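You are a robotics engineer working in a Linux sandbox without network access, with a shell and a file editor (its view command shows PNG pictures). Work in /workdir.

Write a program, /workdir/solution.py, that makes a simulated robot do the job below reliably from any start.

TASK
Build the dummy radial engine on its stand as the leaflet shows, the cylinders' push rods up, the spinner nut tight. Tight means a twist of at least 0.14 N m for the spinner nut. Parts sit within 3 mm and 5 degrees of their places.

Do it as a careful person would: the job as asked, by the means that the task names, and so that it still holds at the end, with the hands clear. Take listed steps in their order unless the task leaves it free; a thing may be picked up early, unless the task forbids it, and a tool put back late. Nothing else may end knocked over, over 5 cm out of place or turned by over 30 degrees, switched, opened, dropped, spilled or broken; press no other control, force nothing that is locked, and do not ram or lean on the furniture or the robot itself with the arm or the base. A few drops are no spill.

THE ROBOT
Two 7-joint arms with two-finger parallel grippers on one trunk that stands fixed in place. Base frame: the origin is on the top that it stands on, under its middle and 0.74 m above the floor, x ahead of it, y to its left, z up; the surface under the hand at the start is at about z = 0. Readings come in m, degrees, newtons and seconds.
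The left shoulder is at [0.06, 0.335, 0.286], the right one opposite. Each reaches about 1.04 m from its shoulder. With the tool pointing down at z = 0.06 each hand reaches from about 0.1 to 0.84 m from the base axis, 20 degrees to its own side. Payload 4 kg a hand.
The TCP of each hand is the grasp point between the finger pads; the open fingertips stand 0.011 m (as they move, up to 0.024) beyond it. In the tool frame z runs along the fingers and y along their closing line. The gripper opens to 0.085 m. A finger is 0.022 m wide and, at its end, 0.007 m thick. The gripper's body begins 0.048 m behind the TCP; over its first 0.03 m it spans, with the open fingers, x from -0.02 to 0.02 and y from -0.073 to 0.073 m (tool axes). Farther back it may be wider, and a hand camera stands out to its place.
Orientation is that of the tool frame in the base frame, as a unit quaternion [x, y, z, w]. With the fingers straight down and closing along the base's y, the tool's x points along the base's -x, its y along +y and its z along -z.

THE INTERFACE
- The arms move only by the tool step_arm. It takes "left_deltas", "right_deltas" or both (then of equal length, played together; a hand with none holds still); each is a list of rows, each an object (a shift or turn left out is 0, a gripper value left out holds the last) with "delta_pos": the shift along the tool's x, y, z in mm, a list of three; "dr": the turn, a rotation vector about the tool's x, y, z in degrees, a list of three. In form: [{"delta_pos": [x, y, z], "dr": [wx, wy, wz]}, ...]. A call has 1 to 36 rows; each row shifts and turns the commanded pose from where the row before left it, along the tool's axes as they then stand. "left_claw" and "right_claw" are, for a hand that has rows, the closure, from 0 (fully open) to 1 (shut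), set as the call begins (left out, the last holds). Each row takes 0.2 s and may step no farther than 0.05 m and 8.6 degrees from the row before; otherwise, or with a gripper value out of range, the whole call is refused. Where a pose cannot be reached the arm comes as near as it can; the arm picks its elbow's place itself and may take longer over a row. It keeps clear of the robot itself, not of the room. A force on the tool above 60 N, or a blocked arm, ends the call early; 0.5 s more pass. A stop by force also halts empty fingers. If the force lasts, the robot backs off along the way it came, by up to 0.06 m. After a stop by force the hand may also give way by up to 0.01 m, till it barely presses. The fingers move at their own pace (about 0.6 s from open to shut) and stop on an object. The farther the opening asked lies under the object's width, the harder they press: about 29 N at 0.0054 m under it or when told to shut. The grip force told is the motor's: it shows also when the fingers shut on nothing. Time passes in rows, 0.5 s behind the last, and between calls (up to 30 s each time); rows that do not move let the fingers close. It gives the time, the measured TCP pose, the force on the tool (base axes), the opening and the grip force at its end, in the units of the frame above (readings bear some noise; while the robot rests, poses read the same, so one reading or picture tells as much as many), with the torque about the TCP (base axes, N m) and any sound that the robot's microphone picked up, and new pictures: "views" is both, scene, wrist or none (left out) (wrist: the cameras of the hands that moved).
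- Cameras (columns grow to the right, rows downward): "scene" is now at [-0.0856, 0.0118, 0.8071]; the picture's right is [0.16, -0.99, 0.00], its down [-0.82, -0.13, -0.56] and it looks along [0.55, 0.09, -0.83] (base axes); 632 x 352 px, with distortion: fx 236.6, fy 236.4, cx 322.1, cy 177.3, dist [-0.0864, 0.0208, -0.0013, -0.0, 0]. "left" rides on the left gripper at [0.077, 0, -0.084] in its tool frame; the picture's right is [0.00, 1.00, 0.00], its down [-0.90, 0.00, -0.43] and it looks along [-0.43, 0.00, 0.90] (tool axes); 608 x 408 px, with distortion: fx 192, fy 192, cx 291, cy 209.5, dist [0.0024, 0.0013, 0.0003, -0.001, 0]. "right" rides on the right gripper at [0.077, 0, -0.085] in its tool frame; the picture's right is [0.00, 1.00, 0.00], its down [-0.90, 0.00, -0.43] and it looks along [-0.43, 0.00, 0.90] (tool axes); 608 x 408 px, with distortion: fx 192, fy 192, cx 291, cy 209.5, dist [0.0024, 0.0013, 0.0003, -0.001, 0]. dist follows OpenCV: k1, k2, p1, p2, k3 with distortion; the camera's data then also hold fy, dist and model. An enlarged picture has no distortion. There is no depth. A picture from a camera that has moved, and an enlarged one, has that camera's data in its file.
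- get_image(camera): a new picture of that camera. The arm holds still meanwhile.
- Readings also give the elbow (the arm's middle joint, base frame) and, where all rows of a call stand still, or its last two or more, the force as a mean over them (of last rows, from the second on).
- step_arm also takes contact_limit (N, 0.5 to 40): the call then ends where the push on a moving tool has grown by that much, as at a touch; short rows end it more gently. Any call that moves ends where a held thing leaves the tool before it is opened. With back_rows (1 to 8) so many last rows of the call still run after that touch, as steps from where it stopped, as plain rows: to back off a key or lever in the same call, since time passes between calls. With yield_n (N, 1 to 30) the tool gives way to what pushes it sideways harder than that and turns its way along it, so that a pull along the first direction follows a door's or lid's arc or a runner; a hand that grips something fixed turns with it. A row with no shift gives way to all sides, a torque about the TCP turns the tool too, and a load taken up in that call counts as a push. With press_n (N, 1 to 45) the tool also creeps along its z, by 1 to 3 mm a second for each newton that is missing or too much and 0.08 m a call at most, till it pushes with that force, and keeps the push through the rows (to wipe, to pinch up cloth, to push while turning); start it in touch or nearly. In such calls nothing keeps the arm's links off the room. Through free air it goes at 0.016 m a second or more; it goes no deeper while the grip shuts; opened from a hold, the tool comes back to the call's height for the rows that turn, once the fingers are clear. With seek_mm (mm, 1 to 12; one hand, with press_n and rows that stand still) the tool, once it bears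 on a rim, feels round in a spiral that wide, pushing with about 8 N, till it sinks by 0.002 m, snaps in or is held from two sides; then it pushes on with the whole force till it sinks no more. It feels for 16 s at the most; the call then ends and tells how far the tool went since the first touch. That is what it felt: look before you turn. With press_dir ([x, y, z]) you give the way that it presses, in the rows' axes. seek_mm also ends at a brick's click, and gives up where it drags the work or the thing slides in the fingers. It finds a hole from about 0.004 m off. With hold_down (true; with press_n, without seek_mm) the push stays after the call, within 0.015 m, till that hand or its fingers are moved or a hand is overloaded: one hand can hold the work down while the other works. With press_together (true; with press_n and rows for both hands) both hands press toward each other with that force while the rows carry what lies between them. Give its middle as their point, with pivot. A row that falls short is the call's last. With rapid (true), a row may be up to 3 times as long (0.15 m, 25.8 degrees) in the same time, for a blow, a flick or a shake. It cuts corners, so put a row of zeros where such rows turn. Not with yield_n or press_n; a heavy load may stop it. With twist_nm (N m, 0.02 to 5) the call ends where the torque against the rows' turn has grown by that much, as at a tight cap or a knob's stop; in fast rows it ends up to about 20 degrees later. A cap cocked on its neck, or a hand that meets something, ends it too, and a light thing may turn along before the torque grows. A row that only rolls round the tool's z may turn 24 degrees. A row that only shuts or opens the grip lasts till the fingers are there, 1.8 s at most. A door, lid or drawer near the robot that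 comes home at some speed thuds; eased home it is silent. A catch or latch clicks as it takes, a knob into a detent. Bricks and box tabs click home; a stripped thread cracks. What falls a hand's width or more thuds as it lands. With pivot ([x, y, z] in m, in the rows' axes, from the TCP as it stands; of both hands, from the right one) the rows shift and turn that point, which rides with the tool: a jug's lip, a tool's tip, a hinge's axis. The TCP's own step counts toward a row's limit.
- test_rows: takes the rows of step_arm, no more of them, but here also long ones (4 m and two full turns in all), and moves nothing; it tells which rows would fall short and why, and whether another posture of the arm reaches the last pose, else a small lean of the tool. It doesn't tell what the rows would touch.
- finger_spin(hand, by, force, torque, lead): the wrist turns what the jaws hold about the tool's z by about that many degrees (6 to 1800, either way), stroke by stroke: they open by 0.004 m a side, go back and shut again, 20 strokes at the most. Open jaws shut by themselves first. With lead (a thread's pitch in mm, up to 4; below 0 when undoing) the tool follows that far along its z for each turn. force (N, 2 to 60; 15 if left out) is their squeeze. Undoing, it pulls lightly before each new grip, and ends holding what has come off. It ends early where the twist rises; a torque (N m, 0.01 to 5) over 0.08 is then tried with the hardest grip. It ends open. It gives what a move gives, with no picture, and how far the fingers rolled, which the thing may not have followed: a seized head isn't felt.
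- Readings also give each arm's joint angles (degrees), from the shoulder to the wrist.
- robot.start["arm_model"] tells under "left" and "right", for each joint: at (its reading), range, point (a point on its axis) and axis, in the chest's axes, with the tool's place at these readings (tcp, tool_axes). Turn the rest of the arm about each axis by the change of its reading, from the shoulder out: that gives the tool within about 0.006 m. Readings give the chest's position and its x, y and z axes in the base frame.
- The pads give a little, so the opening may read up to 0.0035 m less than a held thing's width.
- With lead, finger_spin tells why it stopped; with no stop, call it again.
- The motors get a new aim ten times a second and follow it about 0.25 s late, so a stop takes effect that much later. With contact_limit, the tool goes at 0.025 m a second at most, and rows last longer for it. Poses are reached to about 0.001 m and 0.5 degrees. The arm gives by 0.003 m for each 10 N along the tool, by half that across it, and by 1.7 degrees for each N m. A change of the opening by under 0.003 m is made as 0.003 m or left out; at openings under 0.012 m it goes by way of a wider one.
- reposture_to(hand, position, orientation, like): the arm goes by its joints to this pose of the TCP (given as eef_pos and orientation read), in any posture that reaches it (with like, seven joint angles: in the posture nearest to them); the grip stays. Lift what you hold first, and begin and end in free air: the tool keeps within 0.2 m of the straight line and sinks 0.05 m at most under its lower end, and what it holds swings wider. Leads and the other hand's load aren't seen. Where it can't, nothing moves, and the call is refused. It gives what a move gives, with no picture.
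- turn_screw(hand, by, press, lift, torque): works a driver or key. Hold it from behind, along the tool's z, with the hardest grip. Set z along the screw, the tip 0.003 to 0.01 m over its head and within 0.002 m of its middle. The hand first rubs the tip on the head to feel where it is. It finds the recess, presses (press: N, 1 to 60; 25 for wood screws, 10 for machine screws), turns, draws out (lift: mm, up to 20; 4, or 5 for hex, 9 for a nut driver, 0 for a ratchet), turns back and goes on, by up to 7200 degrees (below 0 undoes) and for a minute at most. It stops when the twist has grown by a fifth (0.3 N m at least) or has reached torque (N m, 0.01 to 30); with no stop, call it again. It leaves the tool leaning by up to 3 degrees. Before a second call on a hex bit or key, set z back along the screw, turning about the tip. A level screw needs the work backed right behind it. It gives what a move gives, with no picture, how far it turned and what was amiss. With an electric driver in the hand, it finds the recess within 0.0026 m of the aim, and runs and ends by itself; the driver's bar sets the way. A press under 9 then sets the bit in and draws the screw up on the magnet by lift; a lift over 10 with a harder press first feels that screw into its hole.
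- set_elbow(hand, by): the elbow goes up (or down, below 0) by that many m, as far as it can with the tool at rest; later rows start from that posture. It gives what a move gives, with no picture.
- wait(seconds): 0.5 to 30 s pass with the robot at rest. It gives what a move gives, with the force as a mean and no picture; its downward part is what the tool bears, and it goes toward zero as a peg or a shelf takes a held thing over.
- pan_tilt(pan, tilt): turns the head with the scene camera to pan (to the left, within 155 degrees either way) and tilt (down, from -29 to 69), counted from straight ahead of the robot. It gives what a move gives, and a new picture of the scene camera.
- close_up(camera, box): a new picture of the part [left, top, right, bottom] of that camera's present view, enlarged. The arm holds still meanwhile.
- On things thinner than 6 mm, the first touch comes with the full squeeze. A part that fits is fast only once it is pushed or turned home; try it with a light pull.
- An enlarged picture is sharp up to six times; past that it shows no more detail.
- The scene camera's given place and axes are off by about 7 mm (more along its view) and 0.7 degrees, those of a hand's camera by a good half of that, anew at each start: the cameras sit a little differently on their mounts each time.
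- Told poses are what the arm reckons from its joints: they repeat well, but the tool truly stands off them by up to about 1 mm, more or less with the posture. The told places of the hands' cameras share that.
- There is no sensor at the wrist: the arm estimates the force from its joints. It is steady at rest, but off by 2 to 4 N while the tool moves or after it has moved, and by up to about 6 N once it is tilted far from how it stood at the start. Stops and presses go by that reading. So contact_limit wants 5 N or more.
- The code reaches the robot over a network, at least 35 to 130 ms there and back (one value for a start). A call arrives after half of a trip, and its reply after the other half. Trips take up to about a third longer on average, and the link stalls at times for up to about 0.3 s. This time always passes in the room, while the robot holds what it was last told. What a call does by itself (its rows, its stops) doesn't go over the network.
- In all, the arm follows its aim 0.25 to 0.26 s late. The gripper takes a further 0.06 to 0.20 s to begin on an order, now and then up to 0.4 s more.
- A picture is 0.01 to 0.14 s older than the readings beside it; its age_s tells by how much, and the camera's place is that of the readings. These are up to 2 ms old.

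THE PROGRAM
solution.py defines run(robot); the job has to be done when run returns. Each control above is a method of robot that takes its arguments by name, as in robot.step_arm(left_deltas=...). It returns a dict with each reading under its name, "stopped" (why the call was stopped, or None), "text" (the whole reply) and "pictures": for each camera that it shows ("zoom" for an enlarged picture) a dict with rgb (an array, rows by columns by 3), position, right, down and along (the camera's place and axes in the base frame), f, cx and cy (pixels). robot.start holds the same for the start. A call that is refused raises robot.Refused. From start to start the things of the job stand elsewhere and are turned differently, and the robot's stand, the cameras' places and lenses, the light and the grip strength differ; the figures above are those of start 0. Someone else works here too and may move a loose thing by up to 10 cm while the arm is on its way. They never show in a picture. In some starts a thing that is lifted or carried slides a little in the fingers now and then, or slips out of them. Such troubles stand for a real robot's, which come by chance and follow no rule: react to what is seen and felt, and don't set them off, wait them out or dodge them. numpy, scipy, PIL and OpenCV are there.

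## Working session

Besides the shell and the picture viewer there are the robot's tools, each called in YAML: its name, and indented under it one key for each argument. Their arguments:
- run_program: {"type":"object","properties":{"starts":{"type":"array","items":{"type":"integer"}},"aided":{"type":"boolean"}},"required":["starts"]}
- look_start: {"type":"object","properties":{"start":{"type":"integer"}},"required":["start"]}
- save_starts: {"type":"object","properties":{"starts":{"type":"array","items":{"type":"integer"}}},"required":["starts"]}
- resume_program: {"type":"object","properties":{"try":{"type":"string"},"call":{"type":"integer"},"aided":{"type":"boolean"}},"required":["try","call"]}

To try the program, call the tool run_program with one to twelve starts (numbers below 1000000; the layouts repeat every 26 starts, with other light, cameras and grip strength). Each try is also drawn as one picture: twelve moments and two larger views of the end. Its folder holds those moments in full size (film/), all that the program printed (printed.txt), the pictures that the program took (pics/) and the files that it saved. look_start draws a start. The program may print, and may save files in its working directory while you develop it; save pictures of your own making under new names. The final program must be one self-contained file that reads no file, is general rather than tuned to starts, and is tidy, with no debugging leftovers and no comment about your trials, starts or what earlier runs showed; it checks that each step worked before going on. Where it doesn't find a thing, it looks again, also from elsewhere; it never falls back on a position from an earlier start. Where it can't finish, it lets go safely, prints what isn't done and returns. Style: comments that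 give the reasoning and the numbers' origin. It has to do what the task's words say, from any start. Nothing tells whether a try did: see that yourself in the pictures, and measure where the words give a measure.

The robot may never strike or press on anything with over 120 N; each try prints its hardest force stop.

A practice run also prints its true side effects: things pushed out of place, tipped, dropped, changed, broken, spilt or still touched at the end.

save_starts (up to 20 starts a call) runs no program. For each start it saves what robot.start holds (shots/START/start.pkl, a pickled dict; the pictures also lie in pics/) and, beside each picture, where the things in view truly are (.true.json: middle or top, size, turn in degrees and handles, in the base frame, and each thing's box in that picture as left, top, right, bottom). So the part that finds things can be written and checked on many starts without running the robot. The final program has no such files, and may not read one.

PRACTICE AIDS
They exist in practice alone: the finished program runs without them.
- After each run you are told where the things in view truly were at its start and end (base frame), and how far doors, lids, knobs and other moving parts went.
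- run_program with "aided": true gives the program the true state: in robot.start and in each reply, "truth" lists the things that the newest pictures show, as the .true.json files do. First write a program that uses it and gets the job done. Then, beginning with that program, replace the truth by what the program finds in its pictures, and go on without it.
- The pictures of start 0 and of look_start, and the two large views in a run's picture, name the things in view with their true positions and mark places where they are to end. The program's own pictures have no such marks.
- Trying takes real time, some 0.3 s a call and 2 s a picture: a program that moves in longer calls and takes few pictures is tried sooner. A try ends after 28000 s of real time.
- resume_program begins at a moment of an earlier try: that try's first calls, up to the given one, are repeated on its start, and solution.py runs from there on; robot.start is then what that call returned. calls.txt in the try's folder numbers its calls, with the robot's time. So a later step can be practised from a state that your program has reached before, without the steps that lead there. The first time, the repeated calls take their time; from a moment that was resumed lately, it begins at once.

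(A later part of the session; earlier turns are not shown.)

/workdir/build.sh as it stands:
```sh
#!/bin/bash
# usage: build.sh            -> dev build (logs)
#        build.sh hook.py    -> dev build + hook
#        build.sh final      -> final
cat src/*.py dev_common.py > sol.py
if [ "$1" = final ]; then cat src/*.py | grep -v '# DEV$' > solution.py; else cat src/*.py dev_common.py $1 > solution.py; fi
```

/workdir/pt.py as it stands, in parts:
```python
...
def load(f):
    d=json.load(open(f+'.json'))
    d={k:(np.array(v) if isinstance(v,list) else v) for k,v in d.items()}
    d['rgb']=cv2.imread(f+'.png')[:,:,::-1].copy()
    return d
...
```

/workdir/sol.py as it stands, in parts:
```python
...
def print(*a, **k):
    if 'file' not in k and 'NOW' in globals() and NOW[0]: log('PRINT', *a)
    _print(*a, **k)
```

```bash
cd /workdir && cat src/h_job.py dev_common.py t_plan.py
```

```text
# ---------------------------------------------------------------- the job

STEPS = [CYLINDER] * 7 + [COVER, RING, HUB, PROPELLER, WASHER, NUT]
NUT_TORQUE = 0.25           # N m: the 0.14 asked for, and the 0.1 by which the wrist's reading may err
NUT_PITCH = 1.25            # mm, an M8 thread


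class Job:
    def __init__(self, cell):
        self.cell, self.room, self.bench = cell, cell.room, Bench(cell)
        self.planner = Planner(self.bench)
        self.builder = self.planner.builder
        self.calibrated = []

    def prepare(self):
        self.call_up(self.builder)
        self.look_from_above(self.room.stand[:3, 3])

    def call_up(self, arm):
        """Send the other arm out of the way; calibrate this one's camera before its first work."""
        for other in self.cell.arms:
            if other is not arm:
                other.park()
        if arm in self.calibrated:
            return
        local = inv(self.room.stand)
        engine = Shape([apply(local @ pose, solid) for shape, pose in self.bench.engine() for solid in shape.solids],
                       spacing=2.5 * MM)
        if arm is self.builder:
            stand = arm.calibrate(engine, self.room.stand)
            # The stand's middle line runs through the slot that points at the wall.
            self.room.stand = min((stand @ about('z', k * 360 / 7) for k in range(7)),
                                  key=lambda pose: heading_change(pose, self.room.table @ about('z', 90)))
        else:
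            with suppress(Setback):         # fetching gets by with the camera's told place
                arm.calibrate(engine, self.room.stand)
        self.calibrated.append(arm)

    # ---- finding

    def look_from_above(self, place):
        arm = self.builder
        self.call_up(arm)
        poses = [arm.pose_to_see(place * [1, 1, 0], distance, turn, lean) for distance, lean in
                 ((0.48, 25), (0.48, 5), (0.5, 45), (0.55, -15)) for turn in
                 sorted(range(0, 360, 30), key=lambda turn: -about('z', turn)[:3, 0] @ arm.pose[:3, 0])]
        pose = next((pose for pose in poses if len(arm.postures_for([pose]))), None)
        if pose is not None:
            arm.travel([pose])
            if not self.bench.things and not self.bench.fitted:
                self.bench.refine_leaflet(arm.look())
            self.bench.survey(arm, self.room.stand[:3, 3], 0.62)

    def look_with_head(self):
        for arm in self.cell.arms:
            arm.park()
        self.cell.head.turn(heading(self.room.stand[:3, 3] + [0.16, 0, 0]), 62)
        self.bench.survey(self.cell.head, self.room.stand[:3, 3], 0.62)

    def candidates(self, kind):
        """The known parts of a kind, and again after each further look for one."""
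        stand = self.room.stand[:3, 3]
        places = [stand + self.room.table[:3, :3] @ [x, y, 0] for x, y in
                  ((0.3, -0.1), (-0.3, -0.1), (0, -0.2), (0.4, 0.25), (-0.4, 0.25))]
        for look in [lambda: None, partial(self.look_from_above, stand), self.look_with_head,
                     *(partial(self.look_from_above, place) for place in places)]:
            look()
            yield [thing for thing in self.bench.things if thing.kind is kind]

    def choose(self, kind):
        for things in self.candidates(kind):
            if plan := self.planner.plan(things):
                return plan
        raise Unfinished(f'no {kind.name} can be found and reached')

    # ---- picking up and setting down

    def approach(self, kind):
        """Bring a hand over a part, and look again from there, till plan and sight agree."""
        plan = self.choose(kind)
        for _ in range(6):
            arm, thing = plan.arm, plan.thing
            log_plan(plan)  # DEV
            self.call_up(arm)
            arm.set_fingers(plan.grasp.span + plan.play)
            arm.travel(plan.way)
            self.bench.things.remove(thing)
            self.bench.survey(arm, thing.middle, 0.14)
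            seen = [new for new in self.bench.things if new.kind is kind and norm(new.middle - thing.middle) < 0.03]
            plan = self.planner.plan(seen)
            if plan and plan.arm is arm and arm.is_near(plan.way[0]) and arm.can_glide(plan.way):
                return plan
            plan = plan or self.choose(kind)
        raise Setback(f'the {kind.name} cannot be made out from close by')

    def pick_up(self, plan):
        arm, thing, (_, tool, lifted) = plan.arm, plan.thing, plan.way
        if abs(arm.opening - plan.grasp.span - plan.play) > 3 * MM:
            arm.set_fingers(plan.grasp.span + plan.play)
        self.bench.things.remove(thing)         # whatever happens now, it has to be looked for anew
        arm.glide(tool @ shift(z=-0.04))
        if not arm.glide(tool, contact_limit=7) and norm((arm.aim - tool)[:3, 3]) > 2 * MM:
            raise Setback(f'the fingers met something beside the {thing.kind.name}')
        arm.set_fingers(0)
        st(arm, 'shut')  # DEV
        if abs(arm.opening - plan.grasp.span) > 4 * MM:
            raise Setback(f'the fingers missed the {thing.kind.name}')
        arm.load, arm.held, arm.grasp = thing.kind, inv(plan.grasp.tool), plan.grasp
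        arm.glide(lifted)

    def measure_load(self, arm):
        """Find the part's pose in the fingers. They centre it, but it may sit off along them."""
        kind, shape = arm.load, arm.load.shape
        view = arm.look(apply(arm.aim @ arm.held, shape.middle), 0.15 if kind is CYLINDER else 0.11)
        expected, axes = view.tool @ arm.held, about('z', heading(view.tool[:3, 1]) - 90)
        leeway = (1, 0.3, 0.3, 0.2, 1 if kind in (CYLINDER, PROPELLER) else 0.3,
                  {CYLINDER: 0.5, PROPELLER: 2}.get(kind, 0))
        fits = []
        for along in np.array([0, 1.5, -1.5, 3, -3]) * MM:
            pose, share = view.refine(shape, frame(along * axes[:3, 0]) @ expected, leeway, axes, (8, 5, 3, 3))
            off = norm((pose - expected)[:3, 3]) / MM
            fits += [(merit + share - 0.02 * off, pose) for merit, _ in view.search(shape, [pose], 0)]
        merit, pose = max(fits, key=lambda fit: fit[0])
        log_held(arm, view, expected, pose, merit)  # DEV
        arm.held = inv(view.tool) @ pose

    def let_go(self, arm, play=8 * MM):
        arm.load = None
        arm.set_fingers(arm.grasp.span + play)
        arm.glide(arm.aim @ shift(z=-0.07))

    def set_down(self, arm):
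        """Put the load upright on a free spot."""
        kind, grasp = arm.load, arm.grasp
        found = self.planner.way_to_spot(arm, Thing(kind, arm.aim @ arm.held), grasp.rest, inv(arm.held), grasp.span,
                                         self.bench.obstacles())
        if found is None:
            raise Setback(f'there is no place to put the {kind.name} down')
        pose, way = found
        arm.travel(way)
        arm.glide(shift(z=0.015) @ way[1])
        self.measure_load(arm)
        arm.glide(shift(z=0.006) @ pose @ inv(arm.held), contact_limit=7)
        arm.glide(shift(z=-2 * MM) @ pose @ inv(arm.held), contact_limit=5)
        st(arm, 'set down')  # DEV
        if self.height_over(arm, pose) > 8 * MM:
            raise Setback(f'something lies where the {kind.name} was to be put down')
        self.bench.things.append(Thing(kind, pose, 2))
        self.let_go(arm, 12 * MM)

    # ---- fitting

    @staticmethod
    def height_over(arm, seat):
        return (arm.pose @ arm.held - seat)[2, 3]

    def slide_into_slot(self, arm, seat):
        """The flanges leave 0.6 mm on each side of the wall, so they go in one after the other.

        The larger, outer one passes the wall's top with room to spare and is then drawn against
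        the wall, which puts the inner one clear of it.
        """
        for out, up in np.array([(1.5, 26), (1.5, 22), (-0.5, 22), (-0.5, 17), (0, 3), (0, -2)]) * MM:
            arm.glide(seat @ shift(out, 0, up) @ inv(arm.held), contact_limit=8)
            if self.height_over(arm, seat) > max(up, 2 * MM) + 2 * MM:
                return False
        return True

    def lower_onto_shaft(self, arm, seat):
        """The shaft's tip guides a hole that is within 1 mm; beyond that the hand feels for it."""
        kind = arm.load
        on_tip = SHAFT_TOP - kind.seat
        # The fingertips reach below the thin washer, so it is let go a little above its seat.
        # The nut comes to rest on the thread, 5 mm under the tip.
        end = {WASHER: 5 * MM, NUT: on_tip - 8 * MM}.get(kind, -2 * MM)
        arm.glide(shift(z=on_tip + 4 * MM) @ seat @ inv(arm.held))
        arm.glide(shift(z=end) @ seat @ inv(arm.held), contact_limit=6 if kind is NUT else 8)
        entry = (COVER.shape.top + COVER.seat - RING.seat) if kind is RING else on_tip      # the ring meets the cover's boss
        if self.height_over(arm, seat) > entry - 2.5 * MM:
            st(arm, 'rim')  # DEV
            arm.press_down([{'delta_pos': [0, 0, 0]}] * 3, 9, seek_mm=4)
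            log('seek', self.cell.reading['text'][:300])  # DEV
        if self.height_over(arm, seat) > entry - 2.5 * MM:
            return False
        for _ in range(2 * (kind is not NUT)):          # friction on the shaft may pass for the seat
            if (height := self.height_over(arm, seat)) > end + 4 * MM:
                arm.glide(shift(z=end - height) @ arm.aim, contact_limit=8)
        return True

    def screw_down(self, arm, seat):
        """Start the nut under a light push, run it down, and prove it tight with a second try."""
        for _ in range(NUT_START // 50):
            arm.press_down([{'dr': [0, 0, 10]}] * 5, 5)
        arm.load, firm = None, 0
        for _ in range(8):
            arm.command('finger_spin', None, hand=arm.side, by=1080, force=15, torque=NUT_TORQUE, lead=NUT_PITCH)
            reply = self.cell.reading
            log('spin', round(self.height_over(arm, seat) / MM, 1), reply['stopped'], reply.get('fingers rolled'))  # DEV
            if reply['stopped'] and 'twist' not in reply['stopped']:
                break
            firm = firm + 1 if reply['stopped'] else 0
            if firm >= 2 and abs(reply['fingers rolled']) < 15:
                return True
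        return False

    def is_seated(self, arm, part):
        shape = part.kind.shape
        view = arm.look(part.middle, 0.15)
        view.screens += self.bench.engine()
        pose, share = view.refine(shape, part.pose, (1, 1, 1, 1, 1, 2))
        log_fitted(view, part, pose, share)  # DEV
        return share > 0.45 and norm((pose - part.pose)[:3, 3]) < 2.5 * MM and heading_change(pose, part.pose) < 4

    def fit(self, arm):
        kind = arm.load
        found = self.planner.way_to_seat(kind, inv(arm.held), arm.grasp.span, self.bench.obstacles())
        if found is None:
            raise Setback(f'the {kind.name} cannot be brought to its place as it is held')
        seat, way = found
        arm.travel(way)
        entry = 28 * MM if kind is CYLINDER else SHAFT_TOP - kind.seat + 8 * MM
        for _ in range(3):
            arm.glide(shift(z=entry) @ seat @ inv(arm.held))
            self.measure_load(arm)
            went_in = self.slide_into_slot(arm, seat) if kind is CYLINDER else self.lower_onto_shaft(arm, seat)
            log('depth', fmt(inv(seat) @ arm.pose @ arm.held), arm.force, went_in)  # DEV
            if went_in:
                break
            arm.rise(entry - self.height_over(arm, seat))
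        else:
            raise Setback(f'the {kind.name} does not go on')
        tight = kind is not NUT or self.screw_down(arm, seat)
        self.let_go(arm)
        part = Thing(kind, seat)
        if not (self.is_seated(arm, part) and tight):
            raise Unfinished(f'the {kind.name} is not home')
        self.bench.fitted.append(part)
        if kind is PROPELLER:
            self.room.posts.append((0.118, 0.125))
        arm.rise(max(0.0, CARRY_HEIGHT + 0.01 - arm.aim[2, 3]))

    # ---- the whole

    def recover(self):
        """After a setback: get the hands up, and put down what they still hold."""
        for arm in self.cell.arms:
            arm.aim = arm.pose
            if arm.load is None and arm.aim[2, 3] < 0.2 and arm.opening < 0.07:
                arm.set_fingers(arm.opening + 8 * MM)
            if arm.aim[2, 3] < 0.2:
                arm.rise(min(0.1, 0.2 - arm.aim[2, 3]))
            if arm.load:
                self.set_down(arm)

    def mount(self, kind):
        """One step of the leaflet, with up to eight tries."""
        for _ in range(8):
            try:
                self.recover() if self.upset else None
                self.upset = False
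                plan = self.approach(kind)
                self.pick_up(plan)
                if not plan.fetch:
                    return self.fit(plan.arm)
                self.set_down(plan.arm)
            except Setback as setback:
                print(f'Setback: {setback}.')
                self.upset = True
        raise Unfinished(f'the {kind.name} could not be fitted')

    def build(self):
        self.upset = False
        self.prepare()
        for kind in STEPS:
            self.mount(kind)

    def withdraw(self):
        with suppress(Setback):
            self.recover()
        for arm in self.cell.arms:
            with suppress(Setback):
                arm.park()


def run(robot):
    cell = Cell(robot)
    try:
        cell.room = survey_room(cell, [View(cell.head.lens)] + [cell.head.turn(pan, 62) for pan in (-40, 40)])
    except Setback as setback:
        print(f'Nothing is done: {setback}.')
        return
    job = Job(cell)
    try:
        job.build()
        print('The engine is built and its nut is tight.')
    except (Setback, Unfinished) as trouble:
        left = ', '.join(kind.name for kind in STEPS[len(job.bench.fitted):])
        print(f'Not finished: {trouble}. Still to be fitted: {left}.')
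    job.withdraw()

# ---- DEV
import pickle, json
np.set_printoptions(suppress=True, linewidth=160)
COUNT = [0]
def show(view, items, tag, scale=2):
    im = cv2.resize(view.rgb[..., ::-1], None, fx=scale, fy=scale, interpolation=cv2.INTER_CUBIC)
    for k, (shape, pose) in enumerate(items):
        _, px, _ = view.expected_edges(shape, pose)
        for u, v in (px + 0.5) * scale - 0.5:
            cv2.circle(im, (int(round(u * 16)), int(round(v * 16))), 14, [(0, 255, 255), (255, 0, 255), (255, 255, 0)][k % 3], -1, cv2.LINE_AA, 4)
    COUNT[0] += 1
    cv2.imwrite(f'v{COUNT[0]:03d}_{tag}.jpg', im)
def fmt(p):
    s = step_of(p); return f'[{(s[:3]/MM).round(2)} {(s[3:]/DEG).round(2)}]'
def st(arm, tag=''):
    r = arm.cell.reading
    log(f'{tag} z={arm.pose[2,3]/MM:.1f} off={fmt(inv(arm.aim)@arm.pose)} F={arm.force} w={arm.opening/MM:.1f} stop={r["stopped"]}')
def room1():
    return Room(shift(.4506, .2067, .043) @ about('z', -90), shift(.474, -.072, 0) @ about('z', 7) @ shift(y=.0965),
                about('z', 180), [(-1.2, -0.44), (0.3, 0.45)])
def log(*a): print(f'{NOW[0]:.0f}', *a, file=open('log.txt', 'a'))
NOW = [0]; TRUTH = []
MOUNT0 = frame((.077, 0, -.085), Rotation.from_matrix(np.array([[0, 1, 0], [-.9026, 0, -.4305], [-.4305, 0, .9026]]).T).as_matrix())
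def log_bias(arm, view):
    T = view.tool
    open('bias.txt', 'a').write(f'{arm.side} {arm.aim[:3,3].round(3)} cam-aim {((T-arm.aim)[:3,3]/MM).round(2)} read-aim {((arm.pose-arm.aim)[:3,3]/MM).round(2)} rot {(step_of(inv(arm.aim)@T)[3:]/DEG).round(2)}\n')
NAMES = dict(zip(('finned cylinder', 'crankcase cover', 'ignition ring', 'drive hub', 'wooden propeller', 'propeller washer', 'spinner nut'), KINDS))
def true_things(k):
    import glob
    T = {}
    for f in glob.glob(f'/workdir/shots/{k % 26}/pics/*.true.json'):
        for t in json.load(open(f))['things']: T[(t['name'], tuple(t['centre']))] = t
    out = []
    for t in T.values():
        kind = NAMES.get(t['name'])
        if kind:
            p = about('z', t['yaw']) @ kind.rests[0]
            out.append(Thing(kind, frame(np.r_[t['centre'][:2] - apply(p, kind.shape.middle)[:2], 0]) @ p))
    return out, [t for t in T.values() if t['name'] == 'leaflet'][0]

def keep(tag, name, view, pose, **more):
    COUNT[0] += 1
    pickle.dump(dict(tag=tag, name=name, png=cv2.imencode('.png', view.rgb)[1], f=view.f, centre=view.centre, pose=view.pose, tool=getattr(view, 'tool', None),
                     screens=[(s.solids, p) for s, p in view.screens], guess=pose, **more), open(f'k{COUNT[0]:03d}_{tag}.pkl', 'wb'))
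def kept(path):
    d = pickle.load(open(path, 'rb')); P = d['pose']
    v = View(dict(rgb=cv2.imdecode(d['png'], 1), f=d['f'], cx=d['centre'][0], cy=d['centre'][1], position=P[:3, 3], right=P[:3, 0], down=P[:3, 1], along=P[:3, 2]))
    v.tool, v.screens = d['tool'], [(Shape(s), p) for s, p in d['screens']]
    d['kind'] = {k.name: k for k in KINDS}.get(d['name'])
    return v, d
def resumed(robot, k):
    now = robot.start
    class Fake: start = {**pickle.load(open(f'/workdir/shots/{k}/start.pkl', 'rb')), **{a: b for a, b in now.items() if a != 'pictures'}}
    cell = Cell(Fake); cell.robot = robot
    return cell
def extra(r):
    return {k: v for k, v in r.items() if not k.startswith(('left_', 'right_', 'chest', 'head', 'text', 'pictures'))}
def six(a): return nudge(np.array(a) * np.repeat([MM, DEG], 3))
RIVALS = []

SHARES = []
def log_share(s): SHARES.append(float(round(s, 2)))
def log_bias(arm, view): pass
def truth_near(kind, p):
    c = [t for t in TRUTH if kind is None or NAMES.get(t['name']) is kind]
    if not c: return ''
    t = min(c, key=lambda t: norm(np.array(t['centre']) - p))
    return f"truth {t['name'][:8]} d={((p - t['centre']) / MM).round(1)} yaw {t['yaw']} tilt {t['tilt']}"
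def log_survey(bench, view, open_table, queue):
    im = view.rgb[..., ::-1].copy(); im[~open_table] //= 2
    for t in bench.things:
        for u in view.expected_edges(t.kind.shape, t.pose)[1][::3]: cv2.circle(im, tuple(np.clip(u, -999, 999).round().astype(int)), 0, (255, 255, 0), -1)
    for p, s in queue: cv2.circle(im, tuple(view.project(p).round().astype(int)), int(s * view.scale(p) / 2) + 3, (0, 255, 255), 1)
    COUNT[0] += 1; cv2.imwrite(f'v{COUNT[0]:03d}_survey.jpg', im); log('survey', COUNT[0], len(queue))
def log_found(view, blob, thing):
    keep('found', thing.kind.name if thing else None, view, thing.pose if thing else None, blob=cv2.imencode('.png', blob.astype(np.uint8))[1], truth=list(TRUTH))
    log('found', COUNT[0], thing and f'{thing.kind.name} {thing.middle.round(3)} yaw {heading(thing.pose[:3, 0]):.0f} up {thing.pose[2,2]:.1f} m {thing.merit:.2f}', RIVALS, thing and truth_near(None, thing.middle))
def log_plan(p): log('PLAN', p.thing.kind.name, p.arm.side, p.thing.middle.round(3), 'turn', p.grasp.turn, 'lean', p.grasp.lean, 'play', p.play, 'fetch' * p.fetch)
def log_held(arm, view, expected, pose, merit):
    keep('held', arm.load.name, view, expected, truth=list(TRUTH), fit=pose)
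    log('held', COUNT[0], arm.load.name, round(merit, 2), fmt(inv(view.tool @ frame(arm.held[:3, 3])) @ pose @ frame(rotation=arm.held[:3, :3].T)), f'w={arm.opening/MM:.1f}', truth_near(arm.load, apply(pose, arm.load.shape.middle)))
def log_fitted(view, part, pose, share):
    show(view, [(part.kind.shape, pose)], 'fitted', 1)
    log('FITTED', COUNT[0], part.kind.name, round(share, 2), fmt(inv(part.pose) @ pose), truth_near(part.kind, part.middle))
_call = Cell.call
def call(self, tool, **a):
    r = _call(self, tool, **a); NOW[0] = r.get('t', NOW[0])
    if r.get('truth') and r.get('pictures'): TRUTH[:] = r['truth']['things'] if isinstance(r['truth'], dict) else r['truth']
    if r.get('stopped') and 'contact_limit' not in a or 'sound' in r and r['sound']: log('!', tool, r.get('stopped'), r.get('sound'))
    return r
Cell.call = call
_print = print
def print(*a, **k):
    if 'file' not in k and 'NOW' in globals() and NOW[0]: log('PRINT', *a)
    _print(*a, **k)
import pickle, time, sys
from sol import *
import sol; sol.log=lambda *a:None
def setup(k):
    class R:
        Refused=ValueError
        start=pickle.load(open(f'shots/{k}/start.pkl','rb'))
    cell=Cell(R); cell.room=survey_room(cell,[View(R.start['pictures']['scene'])])
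    things,lf=true_things(k); cell.room.leaflet=frame(np.r_[lf['centre'][:2],0])@about('z',lf['yaw']+180)@shift(y=.0965)
    for arm in cell.arms:
        def tt(goals,arm=arm):
            cell.reading[arm.side+'_joint angles']=np.degrees(goals[0]); T=arm.chain.forward(goals[:1])[0][0]
            cell.reading[arm.side+'_eef_pos']=T[:3,3]; cell.reading[arm.side+'_orientation']=Rotation.from_matrix(T[:3,:3]).as_quat(); arm.aim=T
        arm.travel_to=tt; arm.park(); cell.reading[arm.side+'_gripper_width']=.04
    b=Bench(cell); b.things=things
    for t in things:
        t.merit=2
        if t.kind is WASHER: b.peg=[(PEG,frame(t.pose[:3,3]*[1,1,0]))]
    return cell,b,Planner(b)
if __name__=='__main__':
  for k in map(int,sys.argv[1:]):
    cell,b,pl=setup(k); out=[]; t0=time.time(); tm=0
    for kind in STEPS:
        for n in range(4):
            t=time.time(); p=pl.plan([x for x in b.things if x.kind is kind]); tm=max(tm,time.time()-t)
            if p is None: out.append(f'NONE:{kind.name}{[x.middle.round(2).tolist()[:2] for x in b.things if x.kind is kind]}'); break
            g=p.grasp; pts=b.obstacles(but=p.thing)
            if p.fetch or g.lean or p.play<.01: out.append(f"{kind.name[:4]}{'' if p.arm is pl.builder else '(H)'}{g.lean:+d}{'F'*p.fetch}{'!'*(p.play<.01)}")
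            if not p.fetch:
                b.things.remove(p.thing); b.fitted.append(Thing(kind,pl.way_to_seat(kind,g.tool,g.span,pts)[0])); break
            p.thing.pose=pl.way_to_spot(p.arm,p.thing,g.rest,g.tool,g.span,pts)[0]
        if kind is PROPELLER: cell.room.posts.append((0.118, 0.125))
    print(k,' '.join(out),f'[{time.time()-t0:.0f}s max {tm:.0f}]',flush=True)
```

```bash
cd /workdir && python - <<'E'
import json,glob
for k in (0,1,4,6):
    for f in glob.glob(f'shots/{k}/pics/*scene.true.json'):
        d=json.load(open(f))
        for t in d['things']:
            if t['name'] in('spinner nut','wooden propeller') or 'stand' in t['name']: print(k,t)
E
ls runs; ./build.sh
```

```text
0 {'name': 'wooden propeller', 'centre': [0.594, 0.113, 0.006], 'size': [0.228, 0.024, 0.012], 'yaw': -134.0, 'tilt': 0, 'foot_top_z': [0.0, 0.012], 'box': [309, 134, 341, 166]}
0 {'name': 'spinner nut', 'centre': [0.629, 0.22, 0.013], 'size': [0.026, 0.026, 0.033], 'yaw': 114.0, 'tilt': 90, 'foot_top_z': [0.0, 0.026], 'box': [298, 136, 306, 142]}
1 {'name': 'wooden propeller', 'centre': [0.373, 0.386, 0.006], 'size': [0.228, 0.024, 0.012], 'yaw': 16.0, 'tilt': 0, 'foot_top_z': [0.0, 0.012], 'box': [281, 130, 302, 189]}
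1 {'name': 'spinner nut', 'centre': [0.614, 0.405, 0.013], 'size': [0.026, 0.026, 0.033], 'yaw': -148.0, 'tilt': 90, 'foot_top_z': [0.0, 0.026], 'box': [317, 99, 325, 109]}
4 {'name': 'wooden propeller', 'centre': [0.359, 0.269, 0.006], 'size': [0.228, 0.024, 0.012], 'yaw': 166.0, 'tilt': 0, 'foot_top_z': [0.0, 0.012], 'box': [309, 123, 345, 157]}
4 {'name': 'spinner nut', 'centre': [0.289, 0.18, 0.013], 'size': [0.026, 0.026, 0.033], 'yaw': 144.0, 'tilt': 90, 'foot_top_z': [0.0, 0.026], 'box': [339, 156, 349, 166]}
6 {'name': 'wooden propeller', 'centre': [0.622, 0.349, 0.006], 'size': [0.228, 0.024, 0.012], 'yaw': -167.0, 'tilt': 0, 'foot_top_z': [0.0, 0.012], 'box': [280, 109, 287, 148]}
6 {'name': 'spinner nut', 'centre': [0.146, 0.141, 0.013], 'size': [0.026, 0.026, 0.033], 'yaw': -126.0, 'tilt': 90, 'foot_top_z': [0.0, 0.026], 'box': [296, 236, 307, 246]}
002_start1
004_start1
005_start1
006_start1
007_start1
008_start1
009_start1
010_start1
011_start1
012_start1
013_start1
014_start1
015_start1
016_start26
016_start28
016_start29
016_start30
016_start31
016_start33
016_start34
016_start35
016_start38
016_start39
016_start43
016_start46
```

run_program:
  starts: [0,17]
  aided: true

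```text
start 0: the program ran to its end; ended at 556 s after 365 calls; force stops 0; side effects: none; picture: runs/017_start0/film.png
truly, at the start (base frame, m): finned cylinder middle [0.373, 0.018, 0.015], turned -125.0 degrees; finned cylinder middle [0.347, 0.125, 0.015], turned -91.0 degrees; finned cylinder middle [0.653, 0.086, 0.015], turned 71.0 degrees; finned cylinder middle [0.572, 0.018, 0.015], turned 30.0 degrees; finned cylinder middle [0.356, -0.187, 0.015], turned -57.0 degrees; finned cylinder middle [0.193, 0.005, 0.015], turned -161.0 degrees; finned cylinder middle [0.367, -0.08, 0.015], turned 51.0 degrees; crankcase cover middle [0.548, 0.314, 0.015], turned -10.0 degrees; ignition ring middle [0.632, 0.525, 0.005], turned 178.0 degrees; drive hub middle [0.809, 0.253, 0.006], turned -88.0 degrees; wooden propeller middle [0.594, 0.113, 0.006], turned -134.0 degrees; propeller washer middle [0.695, 0.273, 0.016], turned 34.0 degrees; spinner nut middle [0.629, 0.22, 0.013], turned 114.0 degrees; leaflet middle [0.372, 0.402, 0.133], turned 52.0 degrees
truly, at the end (base frame, m): finned cylinder middle [0.424, 0.213, 0.059], turned 135.0 degrees; finned cylinder middle [0.434, 0.122, 0.059], turned -122.0 degrees; finned cylinder middle [0.471, 0.23, 0.059], turned 84.0 degrees; finned cylinder middle [0.52, 0.153, 0.059], turned -19.0 degrees; finned cylinder middle [0.484, 0.117, 0.059], turned -70.0 degrees; finned cylinder middle [0.406, 0.165, 0.059], turned -173.0 degrees; finned cylinder middle [0.514, 0.203, 0.059], turned 33.0 degrees; crankcase cover middle [0.465, 0.172, 0.083], turned -24.0 degrees; ignition ring middle [0.465, 0.172, 0.087], turned 165.0 degrees; drive hub middle [0.465, 0.172, 0.104], turned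 -102.0 degrees; wooden propeller middle [0.465, 0.172, 0.116], turned -135.0 degrees; propeller washer middle [0.465, 0.172, 0.124], turned 19.0 degrees; spinner nut middle [0.553, 0.055, 0.012], turned -73.0 degrees
Setback: the left arm cannot reach.
Setback: the spinner nut slipped out.
Not finished: no spinner nut can be found and reached. Still to be fitted: spinner nut.

start 17: the program ran to its end; ended at 406 s after 333 calls; force stops 0; side effects: none; picture: runs/017_start17/film.png
truly, at the start (base frame, m): finned cylinder middle [0.495, -0.312, 0.015], turned 92.0 degrees; finned cylinder middle [0.313, -0.256, 0.015], turned -56.0 degrees; finned cylinder middle [0.179, -0.3, 0.015], turned -131.0 degrees; finned cylinder middle [0.112, -0.061, 0.015], turned -143.0 degrees; finned cylinder middle [0.178, -0.367, 0.015], turned 7.0 degrees; finned cylinder middle [0.14, -0.14, 0.015], turned -92.0 degrees; finned cylinder middle [0.248, -0.165, 0.015], turned 105.0 degrees; crankcase cover middle [0.757, -0.411, 0.015], turned -33.0 degrees; ignition ring middle [0.634, -0.247, 0.005], turned -2.0 degrees; drive hub middle [0.529, -0.091, 0.006], turned 128.0 degrees; wooden propeller middle [0.495, -0.401, 0.006], turned 8.0 degrees; propeller washer middle [0.75, -0.272, 0.016], turned -9.0 degrees; spinner nut middle [0.789, -0.148, 0.013], turned -101.0 degrees; leaflet middle [0.421, 0.059, 0.133], turned 5.0 degrees
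truly, at the end (base frame, m): finned cylinder middle [0.495, -0.312, 0.015], turned 92.0 degrees; finned cylinder middle [0.629, -0.116, 0.015], turned -61.0 degrees; finned cylinder middle [0.179, -0.3, 0.015], turned -131.0 degrees; finned cylinder middle [0.112, -0.061, 0.015], turned -143.0 degrees; finned cylinder middle [0.178, -0.367, 0.015], turned 7.0 degrees; finned cylinder middle [0.14, -0.14, 0.015], turned -92.0 degrees; finned cylinder middle [0.248, -0.165, 0.015], turned 105.0 degrees; crankcase cover middle [0.757, -0.411, 0.015], turned -33.0 degrees; ignition ring middle [0.634, -0.247, 0.005], turned -2.0 degrees; drive hub middle [0.529, -0.091, 0.006], turned 128.0 degrees; wooden propeller middle [0.495, -0.401, 0.006], turned 8.0 degrees; propeller washer middle [0.75, -0.272, 0.016], turned -9.0 degrees; spinner nut middle [0.789, -0.148, 0.013], turned -101.0 degrees
Setback: the cylinder does not go on.
Setback: the cylinder does not go on.
Setback: the cylinder does not go on.
Setback: the cylinder does not go on.
Setback: the cylinder does not go on.
Setback: the cylinder does not go on.
Setback: the cylinder does not go on.
Setback: the cylinder does not go on.
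Not finished: the cylinder could not be fitted. Still to be fitted: cylinder, cylinder, cylinder, cylinder, cylinder, cylinder, cylinder, cover, ignition ring, drive hub, propeller, washer, spinner nut.
```

```bash
cd /workdir && cat runs/017_start0/log.txt | cut -c1-230
```

```text
4 leaflet 1.42
49 calibrated left [0.97, 0.96, 0.87, 0.92, 0.95, 0.97] [ 0.32 -0.7   1.44] [[-5.69  0.02  5.21] [-0.15  0.46 -0.32]] [[464.42 172.35  44.58] [ -0.12  -0.04 135.65]] 0.92
53 survey 1 14
53 found 2 cylinder [0.345 0.123 0.016] yaw -90 up 1.0 m 2.19 [('cyl', 3.09), ('spi', 2.26), ('dri', 1.81)] truth finned c d=[-1.6 -1.8  0.5] yaw -91.0 tilt 0
53 found 3 propeller [0.593 0.114 0.006] yaw 46 up 1.0 m 2.05 [('pro', 2.94), ('cyl', 1.6)] truth wooden p d=[-1.   0.8  0. ] yaw -134.0 tilt 0
53 found 4 cylinder [0.652 0.087 0.015] yaw 72 up 1.0 m 2.20 [('cyl', 3.1), ('spi', 2.27), ('spi', 1.9)] truth finned c d=[-0.7  1.4  0.5] yaw 71.0 tilt 0
53 found 5 cylinder [0.572 0.019 0.015] yaw 31 up 1.0 m 2.20 [('cyl', 3.1), ('spi', 2.23), ('spi', 1.94)] truth finned c d=[0.4 0.8 0.5] yaw 30.0 tilt 0
53 found 6 spinner nut [0.626 0.221 0.013] yaw 106 up 0.0 m 1.99 [('spi', 2.89), ('spi', 2.47), ('dri', 2.43)] truth spinner  d=[-3.   1.3  0. ] yaw 114.0 tilt 90
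53 found 7 washer [0.691 0.275 0.016] yaw 0 up 1.0 m 2.37 [('was', 3.07), ('cov', 2.08), ('spi', 2.03)] truth propelle d=[-4.3  1.8 -0. ] yaw 34.0 tilt 0
53 found 8 cover [0.545 0.313 0.015] yaw -0 up 1.0 m 2.25 [('cov', 3.15), ('spi', 1.63), ('cyl', 1.61)] truth crankcas d=[-3.4 -0.6 -0. ] yaw -10.0 tilt 0
53 found 9 cylinder [0.373 0.015 0.013] yaw -124 up -1.0 m 1.99 [('cyl', 2.74), ('cyl', 2.69), ('cyl', 2.65)] truth finned c d=[-0.2 -3.4 -2.5] yaw -125.0 tilt 0
53 found 10 None [('cyl', 1.46), ('cyl', 1.42), ('spi', 1.4)] None
53 found 11 cylinder [ 0.368 -0.083  0.015] yaw 52 up 1.0 m 2.33 [('cyl', 3.23), ('spi', 2.41), ('spi', 2.17)] truth finned c d=[ 0.8 -2.7  0.5] yaw 51.0 tilt 0
53 found 12 cylinder [0.192 0.001 0.015] yaw -160 up 1.0 m 2.19 [('cyl', 3.09), ('spi', 2.43), ('spi', 2.22)] truth finned c d=[-0.6 -4.4  0.5] yaw -161.0 tilt 0
53 found 13 drive hub [0.804 0.255 0.006] yaw -0 up 1.0 m 2.39 [('dri', 3.29), ('spi', 2.66), ('spi', 2.3)] truth drive hu d=[-4.9  2.4  0. ] yaw -88.0 tilt 0
53 found 14 cylinder [ 0.358 -0.19   0.015] yaw -56 up 1.0 m 2.16 [('cyl', 3.06), ('spi', 2.38), ('cov', 1.89)] truth finned c d=[ 1.9 -3.5  0.5] yaw -57.0 tilt 0
53 found 15 None [] None
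53 PLAN cylinder left [ 0.358 -0.19   0.015] turn 0 lean 0 play 0.016 
70 survey 16 1
70 found 17 cylinder [ 0.356 -0.187  0.015] yaw -58 up 1.0 m 2.10 [('cyl', 3.0), ('spi', 2.21), ('spi', 2.21)] truth finned c d=[0.2 0.5 0.5] yaw -57.0 tilt 0
76 shut z=28.5 off=[[-0.02  0.02  0.34] [-0.01 -0.26 -0.04]] F=[-1.8  0.2  2.4] w=26.0 stop=None
82 held 18 cylinder 1.36 [[-0.28  0.01 -0.11] [-0.   -0.05 -0.39]] w=26.0 truth finned c d=[-0.3  1.6 -0.8] yaw -69.0 tilt 0
87 depth [[-0.58 -0.54  0.12] [-0.23  0.18  0.24]] [-3.4  2.6  5.4] True
90 FITTED 19 cylinder 0.83 [[-0.14 -0.33 -0.11] [ 0.19 -0.41  0.21]] truth finned c d=[0.4 0.3 0.3] yaw -70.0 tilt 0
91 PLAN cylinder left [0.192 0.001 0.015] turn 0 lean 0 play 0.016 
96 survey 20 1
96 found 21 cylinder [0.193 0.005 0.015] yaw -160 up 1.0 m 2.26 [('cyl', 3.16), ('spi', 2.24), ('spi', 2.16)] truth finned c d=[0.1 0.2 0.5] yaw -161.0 tilt 0
101 shut z=28.6 off=[[0.12 0.16 0.24] [ 0.02 -0.11  0.06]] F=[1.3 1.1 1.6] w=26.0 stop=None
108 held 22 cylinder 1.45 [[-0.31 -0.1   0.07] [0.02 0.03 0.04]] w=25.5 truth finned c d=[-0.2  0.5 -0. ] yaw -173.0 tilt 0
113 depth [[ 0.25 -0.29 -0.16] [ 0.01 -0.14  0.22]] [0.  0.3 3.4] True
115 FITTED 23 cylinder 0.84 [[ 0.61 -0.07 -0.07] [ 0.44 -0.13  0.07]] truth finned c d=[0.3 0.1 0.3] yaw -173.0 tilt 0
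116 PLAN cylinder left [0.652 0.087 0.015] turn 0 lean 0 play 0.016 
131 survey 24 1
131 found 25 cylinder [0.652 0.086 0.016] yaw 71 up 1.0 m 2.22 [('cyl', 3.12), ('spi', 2.3), ('spi', 2.01)] truth finned c d=[-0.7  0.4  0.5] yaw 71.0 tilt 0
136 shut z=28.9 off=[[ 0.36 -0.21 -0.06] [-0.09 -0.07 -0.13]] F=[ 0.  -0.5  1.7] w=26.0 stop=None
142 held 26 cylinder 1.35 [[-0.61 -0.01  0.06] [ 0.03  0.03 -0.29]] w=26.0 truth finned c d=[-1.3  0.2 -0.2] yaw 84.0 tilt 1
148 depth [[-0.26  0.02 -0.  ] [ 0.03 -0.03 -0.1 ]] [ 1.8 -0.1  3. ] True
150 FITTED 27 cylinder 0.84 [[0.15 0.37 0.06] [ 0.05 -0.27 -0.05]] truth finned c d=[-0.7  0.6  0.3] yaw 84.0 tilt 0
152 PLAN cylinder left [ 0.368 -0.083  0.015] turn 0 lean 0 play 0.016 
156 survey 28 1
156 found 29 cylinder [ 0.367 -0.079  0.015] yaw 51 up 1.0 m 2.20 [('cyl', 3.1), ('spi', 2.16), ('spi', 2.08)] truth finned c d=[-0.2  0.6  0.5] yaw 51.0 tilt 0
162 shut z=28.6 off=[[ 0.53 -0.39  0.24] [ 0.05 -0.1  -0.2 ]] F=[ 0.  -0.1  1.4] w=26.0 stop=None
170 held 30 cylinder 1.33 [[-0.8  -0.1  -0.04] [ 0.02 -0.1  -0.01]] w=25.5 truth finned c d=[-1.2  0.4 -0.1] yaw 33.0 tilt 0
175 depth [[-0.65  0.19 -0.21] [ 0.02  0.1  -0.01]] [-3.7 -1.4  6.9] True
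178 FITTED 31 cylinder 0.81 [[-0.32  0.73  0.24] [ 0.16 -0.2   0.02]] truth finned c d=[-0.4  1.1  0.3] yaw 33.0 tilt 0
179 PLAN cylinder left [0.572 0.019 0.015] turn 0 lean 0 play 0.016 
182 survey 32 1
182 found 33 cylinder [0.572 0.019 0.015] yaw 31 up 1.0 m 2.25 [('cyl', 3.15), ('spi', 2.12), ('spi', 2.06)] truth finned c d=[-0.2  1.1  0.5] yaw 30.0 tilt 0
188 shut z=29.5 off=[[-0.1   0.02 -0.66] [0.11 0.03 0.11]] F=[1.  0.8 4.3] w=25.5 stop=None
195 held 34 cylinder 1.31 [[ 0.51 -0.22  0.24] [ 0.    0.48 -0.23]] w=25.5 truth finned c d=[0.5 1.2 0.9] yaw -19.0 tilt 0
200 depth [[-0.05 -0.07  0.86] [-0.05 -0.14 -0.02]] [ 0.1 -0.9  3. ] True
202 FITTED 35 cylinder 0.81 [[-0.41  0.42  0.27] [ 0.18 -0.41 -0.16]] truth finned c d=[-0.1  0.6  0.3] yaw -19.0 tilt 0
204 PLAN cylinder left [0.345 0.123 0.016] turn 90 lean 0 play 0.016 fetch
210 survey 36 1
210 found 37 cylinder [0.346 0.127 0.015] yaw -90 up 1.0 m 2.13 [('cyl', 3.03), ('spi', 2.13), ('dri', 1.71)] truth finned c d=[-0.9  1.6  0.5] yaw -91.0 tilt 0
216 shut z=23.0 off=[[-0.02  0.14  0.11] [ 0.11  0.   -0.04]] F=[ 0.4 -0.5  1.6] w=63.5 stop=None
221 held 38 cylinder 1.38 [[ 0.32 -0.15  0.04] [-0.01  0.3   0.08]] w=63.5 truth finned c d=[-0.2  0.8  0.2] yaw -90.0 tilt 0
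224 set down z=23.2 off=[[0. 0. 0.] [-0. -0.  0.]] F=[0.1 0.5 2.2] w=63.5 stop=stopped in row 1 (left hand): the force on the tool changed by as much as was asked; the commanded pose now lies on the row's line, as far along as the
226 PLAN cylinder left [0.27  0.06  0.015] turn 0 lean 0 play 0.016 
233 survey 39 1
233 found 40 cylinder [0.271 0.06  0.015] yaw -90 up 1.0 m 2.26 [('cyl', 3.16), ('spi', 2.2), ('spi', 2.11)] truth finned c d=[-0.1  0.6  0.5] yaw -90.0 tilt 0
238 shut z=28.8 off=[[0.16 0.44 0.04] [-0.08 -0.24 -0.18]] F=[0.  1.  3.3] w=25.5 stop=None
245 held 41 cylinder 1.45 [[-0.32 -0.04  0.01] [ 0.    0.08 -0.25]] w=25.5 truth finned c d=[0.1 0.6 0.2] yaw -121.0 tilt 0
250 depth [[-0.38 -0.18  0.19] [ 0.06  0.02 -0.11]] [0.5 1.3 5.2] True
253 FITTED 42 cylinder 0.86 [[-0.21  0.04  0.21] [ 0.28 -0.26 -0.02]] truth finned c d=[-0.2  0.4  0.3] yaw -122.0 tilt 0
254 PLAN cylinder left [0.373 0.015 0.013] turn 0 lean 45 play 0.016 fetch
268 survey 43 1
268 found 44 cylinder [0.374 0.018 0.015] yaw -123 up 1.0 m 2.09 [('cyl', 2.99), ('spi', 2.18), ('spi', 2.1)] truth finned c d=[ 0.7 -0.1  0.5] yaw -125.0 tilt 0
268 PLAN cylinder left [0.374 0.018 0.015] turn 0 lean 0 play 0.016 
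282 survey 45 1
282 found 46 cylinder [0.373 0.018 0.016] yaw -128 up 1.0 m 1.82 [('cyl', 2.72), ('cyl', 2.5), ('cyl', 2.38)] truth finned c d=[-0.4  0.5  0.5] yaw -125.0 tilt 0
289 shut z=29.1 off=[[-0.25  0.2  -0.26] [-0.16 -0.2  -0.21]] F=[ 0.8 -1.   1.7] w=26.0 stop=None
306 held 47 cylinder 1.39 [[ 0.53 -0.23  0.09] [0.01 0.14 0.08]] w=26.0 truth finned c d=[-0.9 -0.2 -0.4] yaw 135.0 tilt 0
311 depth [[ 0.01 -0.09  0.06] [ 0.01 -0.14 -0.04]] [-1.7  1.   7. ] True
314 FITTED 48 cylinder 0.82 [[0.09 0.06 0.25] [ 0.31 -0.11 -0.24]] truth finned c d=[-1.4  0.3  0.3] yaw 135.0 tilt 0
315 PLAN cover left [0.545 0.313 0.015] turn 135 lean 0 play 0.016 
319 survey 49 1
319 found 50 cover [0.547 0.313 0.015] yaw 0 up 1.0 m 2.30 [('cov', 3.2), ('cyl', 1.46), ('spi', 1.39)] truth crankcas d=[-1.1 -0.5  0. ] yaw -10.0 tilt 0
325 shut z=40.6 off=[[-0.19 -0.21  0.12] [-0.26 -0.02  0.18]] F=[0.2 1.9 2.2] w=29.5 stop=None
331 held 51 cover 1.38 [[ 0.2  -0.38 -0.13] [ 0.09  0.04 -0.  ]] w=29.5 truth crankcas d=[-0.9  0.2 -0.1] yaw -24.0 tilt 0
336 depth [[-0.62 -0.06  0.21] [ 0.08  0.06 -0.09]] [-0.9  0.6  4.2] True
339 FITTED 52 cover 0.87 [[-0.71 -0.06  0.54] [-0.07  0.03  0.03]] truth crankcas d=[-0.6  0.4 -0.5] yaw -24.0 tilt 0
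343 gone drive hub [0.804 0.255 0.006]
343 survey 53 4
343 found 54 None [('cyl', 1.31), ('cyl', 1.22), ('cyl', 1.2)] None
343 found 55 drive hub [0.811 0.258 0.006] yaw -0 up 1.0 m 2.42 [('dri', 3.32), ('spi', 2.69), ('spi', 2.32)] truth drive hu d=[1.5 4.8 0. ] yaw -88.0 tilt 0
343 found 56 ignition ring [0.629 0.529 0.005] yaw -0 up 1.0 m 2.50 [('ign', 3.4)] truth ignition d=[-2.9  3.9  0. ] yaw 178.0 tilt 0
343 found 57 None [('cyl', 1.53), ('cyl', 1.48), ('cyl', 1.41)] None
343 found 58 None [] None
343 PLAN ignition ring left [0.629 0.529 0.005] turn 90 lean 0 play 0.016 
350 PRINT Setback: the left arm cannot reach.
350 PLAN ignition ring left [0.629 0.529 0.005] turn 45 lean 0 play 0.016 
358 survey 59 2
358 found 60 ignition ring [0.63  0.526 0.005] yaw -0 up 1.0 m 2.46 [('ign', 3.36)] truth ignition d=[-1.5  0.6  0. ] yaw 178.0 tilt 0
358 found 61 None [('cyl', 1.58), ('cyl', 1.5), ('cyl', 1.46)] None
365 shut z=23.6 off=[[ 0.2  -0.19  0.21] [ 0.26 -0.02 -0.03]] F=[ 0.1 -1.1  1.4] w=44.5 stop=None
370 held 62 ignition ring 1.51 [[ 0.44 -0.36 -0.39] [-0.01 -0.16 -0.  ]] w=44.5 truth ignition d=[-0.8  1.2  0.4] yaw 165.0 tilt 0
374 depth [[-0.17  0.2   0.57] [-0.22  0.04  0.09]] [-1.4  0.3  1.5] True
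377 FITTED 63 ignition ring 0.91 [[-0.29  0.27  0.74] [-0.09  0.15  0.07]] truth ignition d=[-0.6  0.4 -0.5] yaw 165.0 tilt 0
378 PLAN drive hub left [0.811 0.258 0.006] turn 0 lean 15 play 0.016 
382 survey 64 1
382 found 65 drive hub [0.808 0.254 0.006] yaw -0 up 1.0 m 2.59 [('dri', 3.49), ('spi', 3.1), ('spi', 2.35)] truth drive hu d=[-0.8  0.6 -0. ] yaw -88.0 tilt 0
388 shut z=28.5 off=[[ 0.23 -0.29 -0.41] [ 0.13 -0.18 -0.1 ]] F=[-1.1  1.3  2.2] w=26.0 stop=None
394 held 66 drive hub 1.3 [[ 0.16 -0.19 -0.02] [-0.01  0.04 -0.  ]] w=26.0 truth drive hu d=[-0.2  0.6 -0. ] yaw -102.0 tilt 0
398 depth [[-0.51  0.32  0.82] [ 0.04 -0.08 -0.01]] [-1.2  0.6  2.9] True
400 FITTED 67 drive hub 0.76 [[-0.69  0.3   0.07] [-0.05  0.06 -0.02]] truth drive hu d=[-0.6  0.4 -0.5] yaw -102.0 tilt 0
401 PLAN propeller left [0.593 0.114 0.006] turn 180 lean 30 play 0.008 
410 survey 68 1
410 found 69 propeller [0.594 0.113 0.006] yaw 47 up 1.0 m 2.17 [('pro', 3.04), ('cyl', 1.67), ('cov', 1.2)] truth wooden p d=[-0.1  0.2  0. ] yaw -134.0 tilt 0
417 shut z=28.5 off=[[ 0.05 -0.21 -0.09] [-0.01 -0.16  0.37]] F=[0.3 2.2 0.7] w=24.0 stop=None
422 held 70 propeller 1.28 [[-0.5  -0.27 -0.27] [ 0.03 -0.06 -0.06]] w=24.0 truth wooden p d=[-0.4  0.7 -0. ] yaw -135.0 tilt 1
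426 depth [[-0.23 -0.21  0.22] [-0.26  0.11  0.07]] [-1.7  4.   4.7] True
429 FITTED 71 propeller 0.78 [[-0.24 -0.11  0.06] [ 0.09  0.05 -0.19]] truth wooden p d=[-0.6  1.4 -0.5] yaw -135.0 tilt 0
430 PLAN washer left [0.691 0.275 0.016] turn 225 lean 0 play 0.016 
433 survey 72 1
433 found 73 washer [0.694 0.274 0.016] yaw -0 up 1.0 m 2.51 [('was', 3.21), ('was', 2.14)] truth propelle d=[-0.7  0.6 -0. ] yaw 34.0 tilt 0
438 shut z=34.7 off=[[-0.28  0.16 -0.07] [-0.04  0.11 -0.03]] F=[0.6 1.1 1.3] w=23.5 stop=None
443 held 74 washer 1.43 [[ 0.05 -0.13  0.02] [ 0.01 -0.    0.  ]] w=23.5 truth propelle d=[-0.4  0.4 -0.5] yaw 19.0 tilt 4
445 depth [[-0.56 -0.15  4.95] [-0.12  0.19  0.09]] [-0.5  0.3  1.3] True
447 FITTED 75 washer 0.85 [[-0.42 -0.05  0.01] [ 0.06 -0.07 -0.  ]] truth propelle d=[ 0.4  0.4 -0.5] yaw 19.0 tilt 0
448 PLAN spinner nut left [0.626 0.221 0.013] turn 180 lean 45 play 0.016 fetch
455 survey 76 1
455 found 77 spinner nut [0.627 0.221 0.013] yaw 115 up 0.0 m 1.96 [('spi', 2.86), ('spi', 2.45), ('dri', 2.22)] truth spinner  d=[-1.6  0.5 -0. ] yaw 114.0 tilt 90
462 shut z=26.8 off=[[ 0.26 -0.4   0.19] [-0.15 -0.03  0.05]] F=[0.2 1.2 1.9] w=26.0 stop=None
473 held 78 spinner nut 1.27 [[-0.61 -0.17  0.21] [ 0.01  0.01 -0.01]] w=25.5 truth spinner  d=[ 0.5  1.  -0.2] yaw -107.0 tilt 1
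475 set down z=27.2 off=[[-1.44 -0.03 -1.01] [-0.05 -0.2  -0.12]] F=[-1.3 -2.5  3.8] w=25.5 stop=None
477 PLAN spinner nut left [0.63  0.12  0.016] turn 180 lean 0 play 0.016 
484 survey 79 1
484 found 80 spinner nut [0.63  0.12  0.017] yaw 0 up 1.0 m 1.76 [('spi', 2.66), ('dri', 2.22), ('dri', 2.14)] truth spinner  d=[-0.3 -0.2 -0.5] yaw -107.0 tilt 0
491 shut z=26.6 off=[[0.24 0.32 0.41] [ 0.1   0.06 -0.16]] F=[0.5 0.6 0.1] w=25.3 stop=None
493 ! reposture_to stopped (left hand): the held thing left the tool; the commanded pose is now the measured one None
493 PRINT Setback: the spinner nut slipped out.
498 survey 81 3
498 found 82 drive hub [0.551 0.057 0.006] yaw 0 up 1.0 m 1.72 [('dri', 2.62), ('spi', 2.53), ('spi', 2.48)] truth spinner  d=[-1.7  1.8 -6. ] yaw -73.0 tilt 99
498 found 83 None [('cyl', 1.28), ('cyl', 1.22), ('cyl', 1.22)] None
498 found 84 None [] None
510 survey 85 3
510 found 86 None [('cyl', 1.31), ('cyl', 1.25), ('cyl', 1.22)] None
510 found 87 None [] None
517 gone drive hub [0.551 0.057 0.006]
517 survey 88 2
517 found 89 spinner nut [0.555 0.052 0.013] yaw -170 up -0.0 m 2.03 [('spi', 2.93), ('spi', 2.43), ('dri', 2.3)] truth spinner  d=[ 1.8 -3.1  1. ] yaw -73.0 tilt 99
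522 gone spinner nut [0.555 0.052 0.013]
522 survey 90 2
522 found 91 None [('spi', 2.3), ('dri', 2.27), ('spi', 2.24)] None
522 found 92 None [] None
527 survey 93 2
527 found 94 drive hub [0.55  0.052 0.013] yaw 119 up -0.0 m 1.85 [('dri', 2.55), ('spi', 2.39), ('cyl', 2.31)] truth spinner  d=[-3.5 -2.9  1. ] yaw -73.0 tilt 99
527 found 95 None [] None
534 survey 96 1
534 found 97 None [('pro', 1.35)] None
534 found 98 None [] None
544 gone drive hub [0.55  0.052 0.013]
544 survey 99 3
544 found 100 None [('spi', 2.29), ('dri', 2.17), ('spi', 2.05)] None
544 found 101 None [('cyl', 1.54), ('cyl', 1.36), ('cyl', 1.35)] None
544 found 102 None [] None
544 PRINT Not finished: no spinner nut can be found and reached. Still to be fitted: spinner nut.
```

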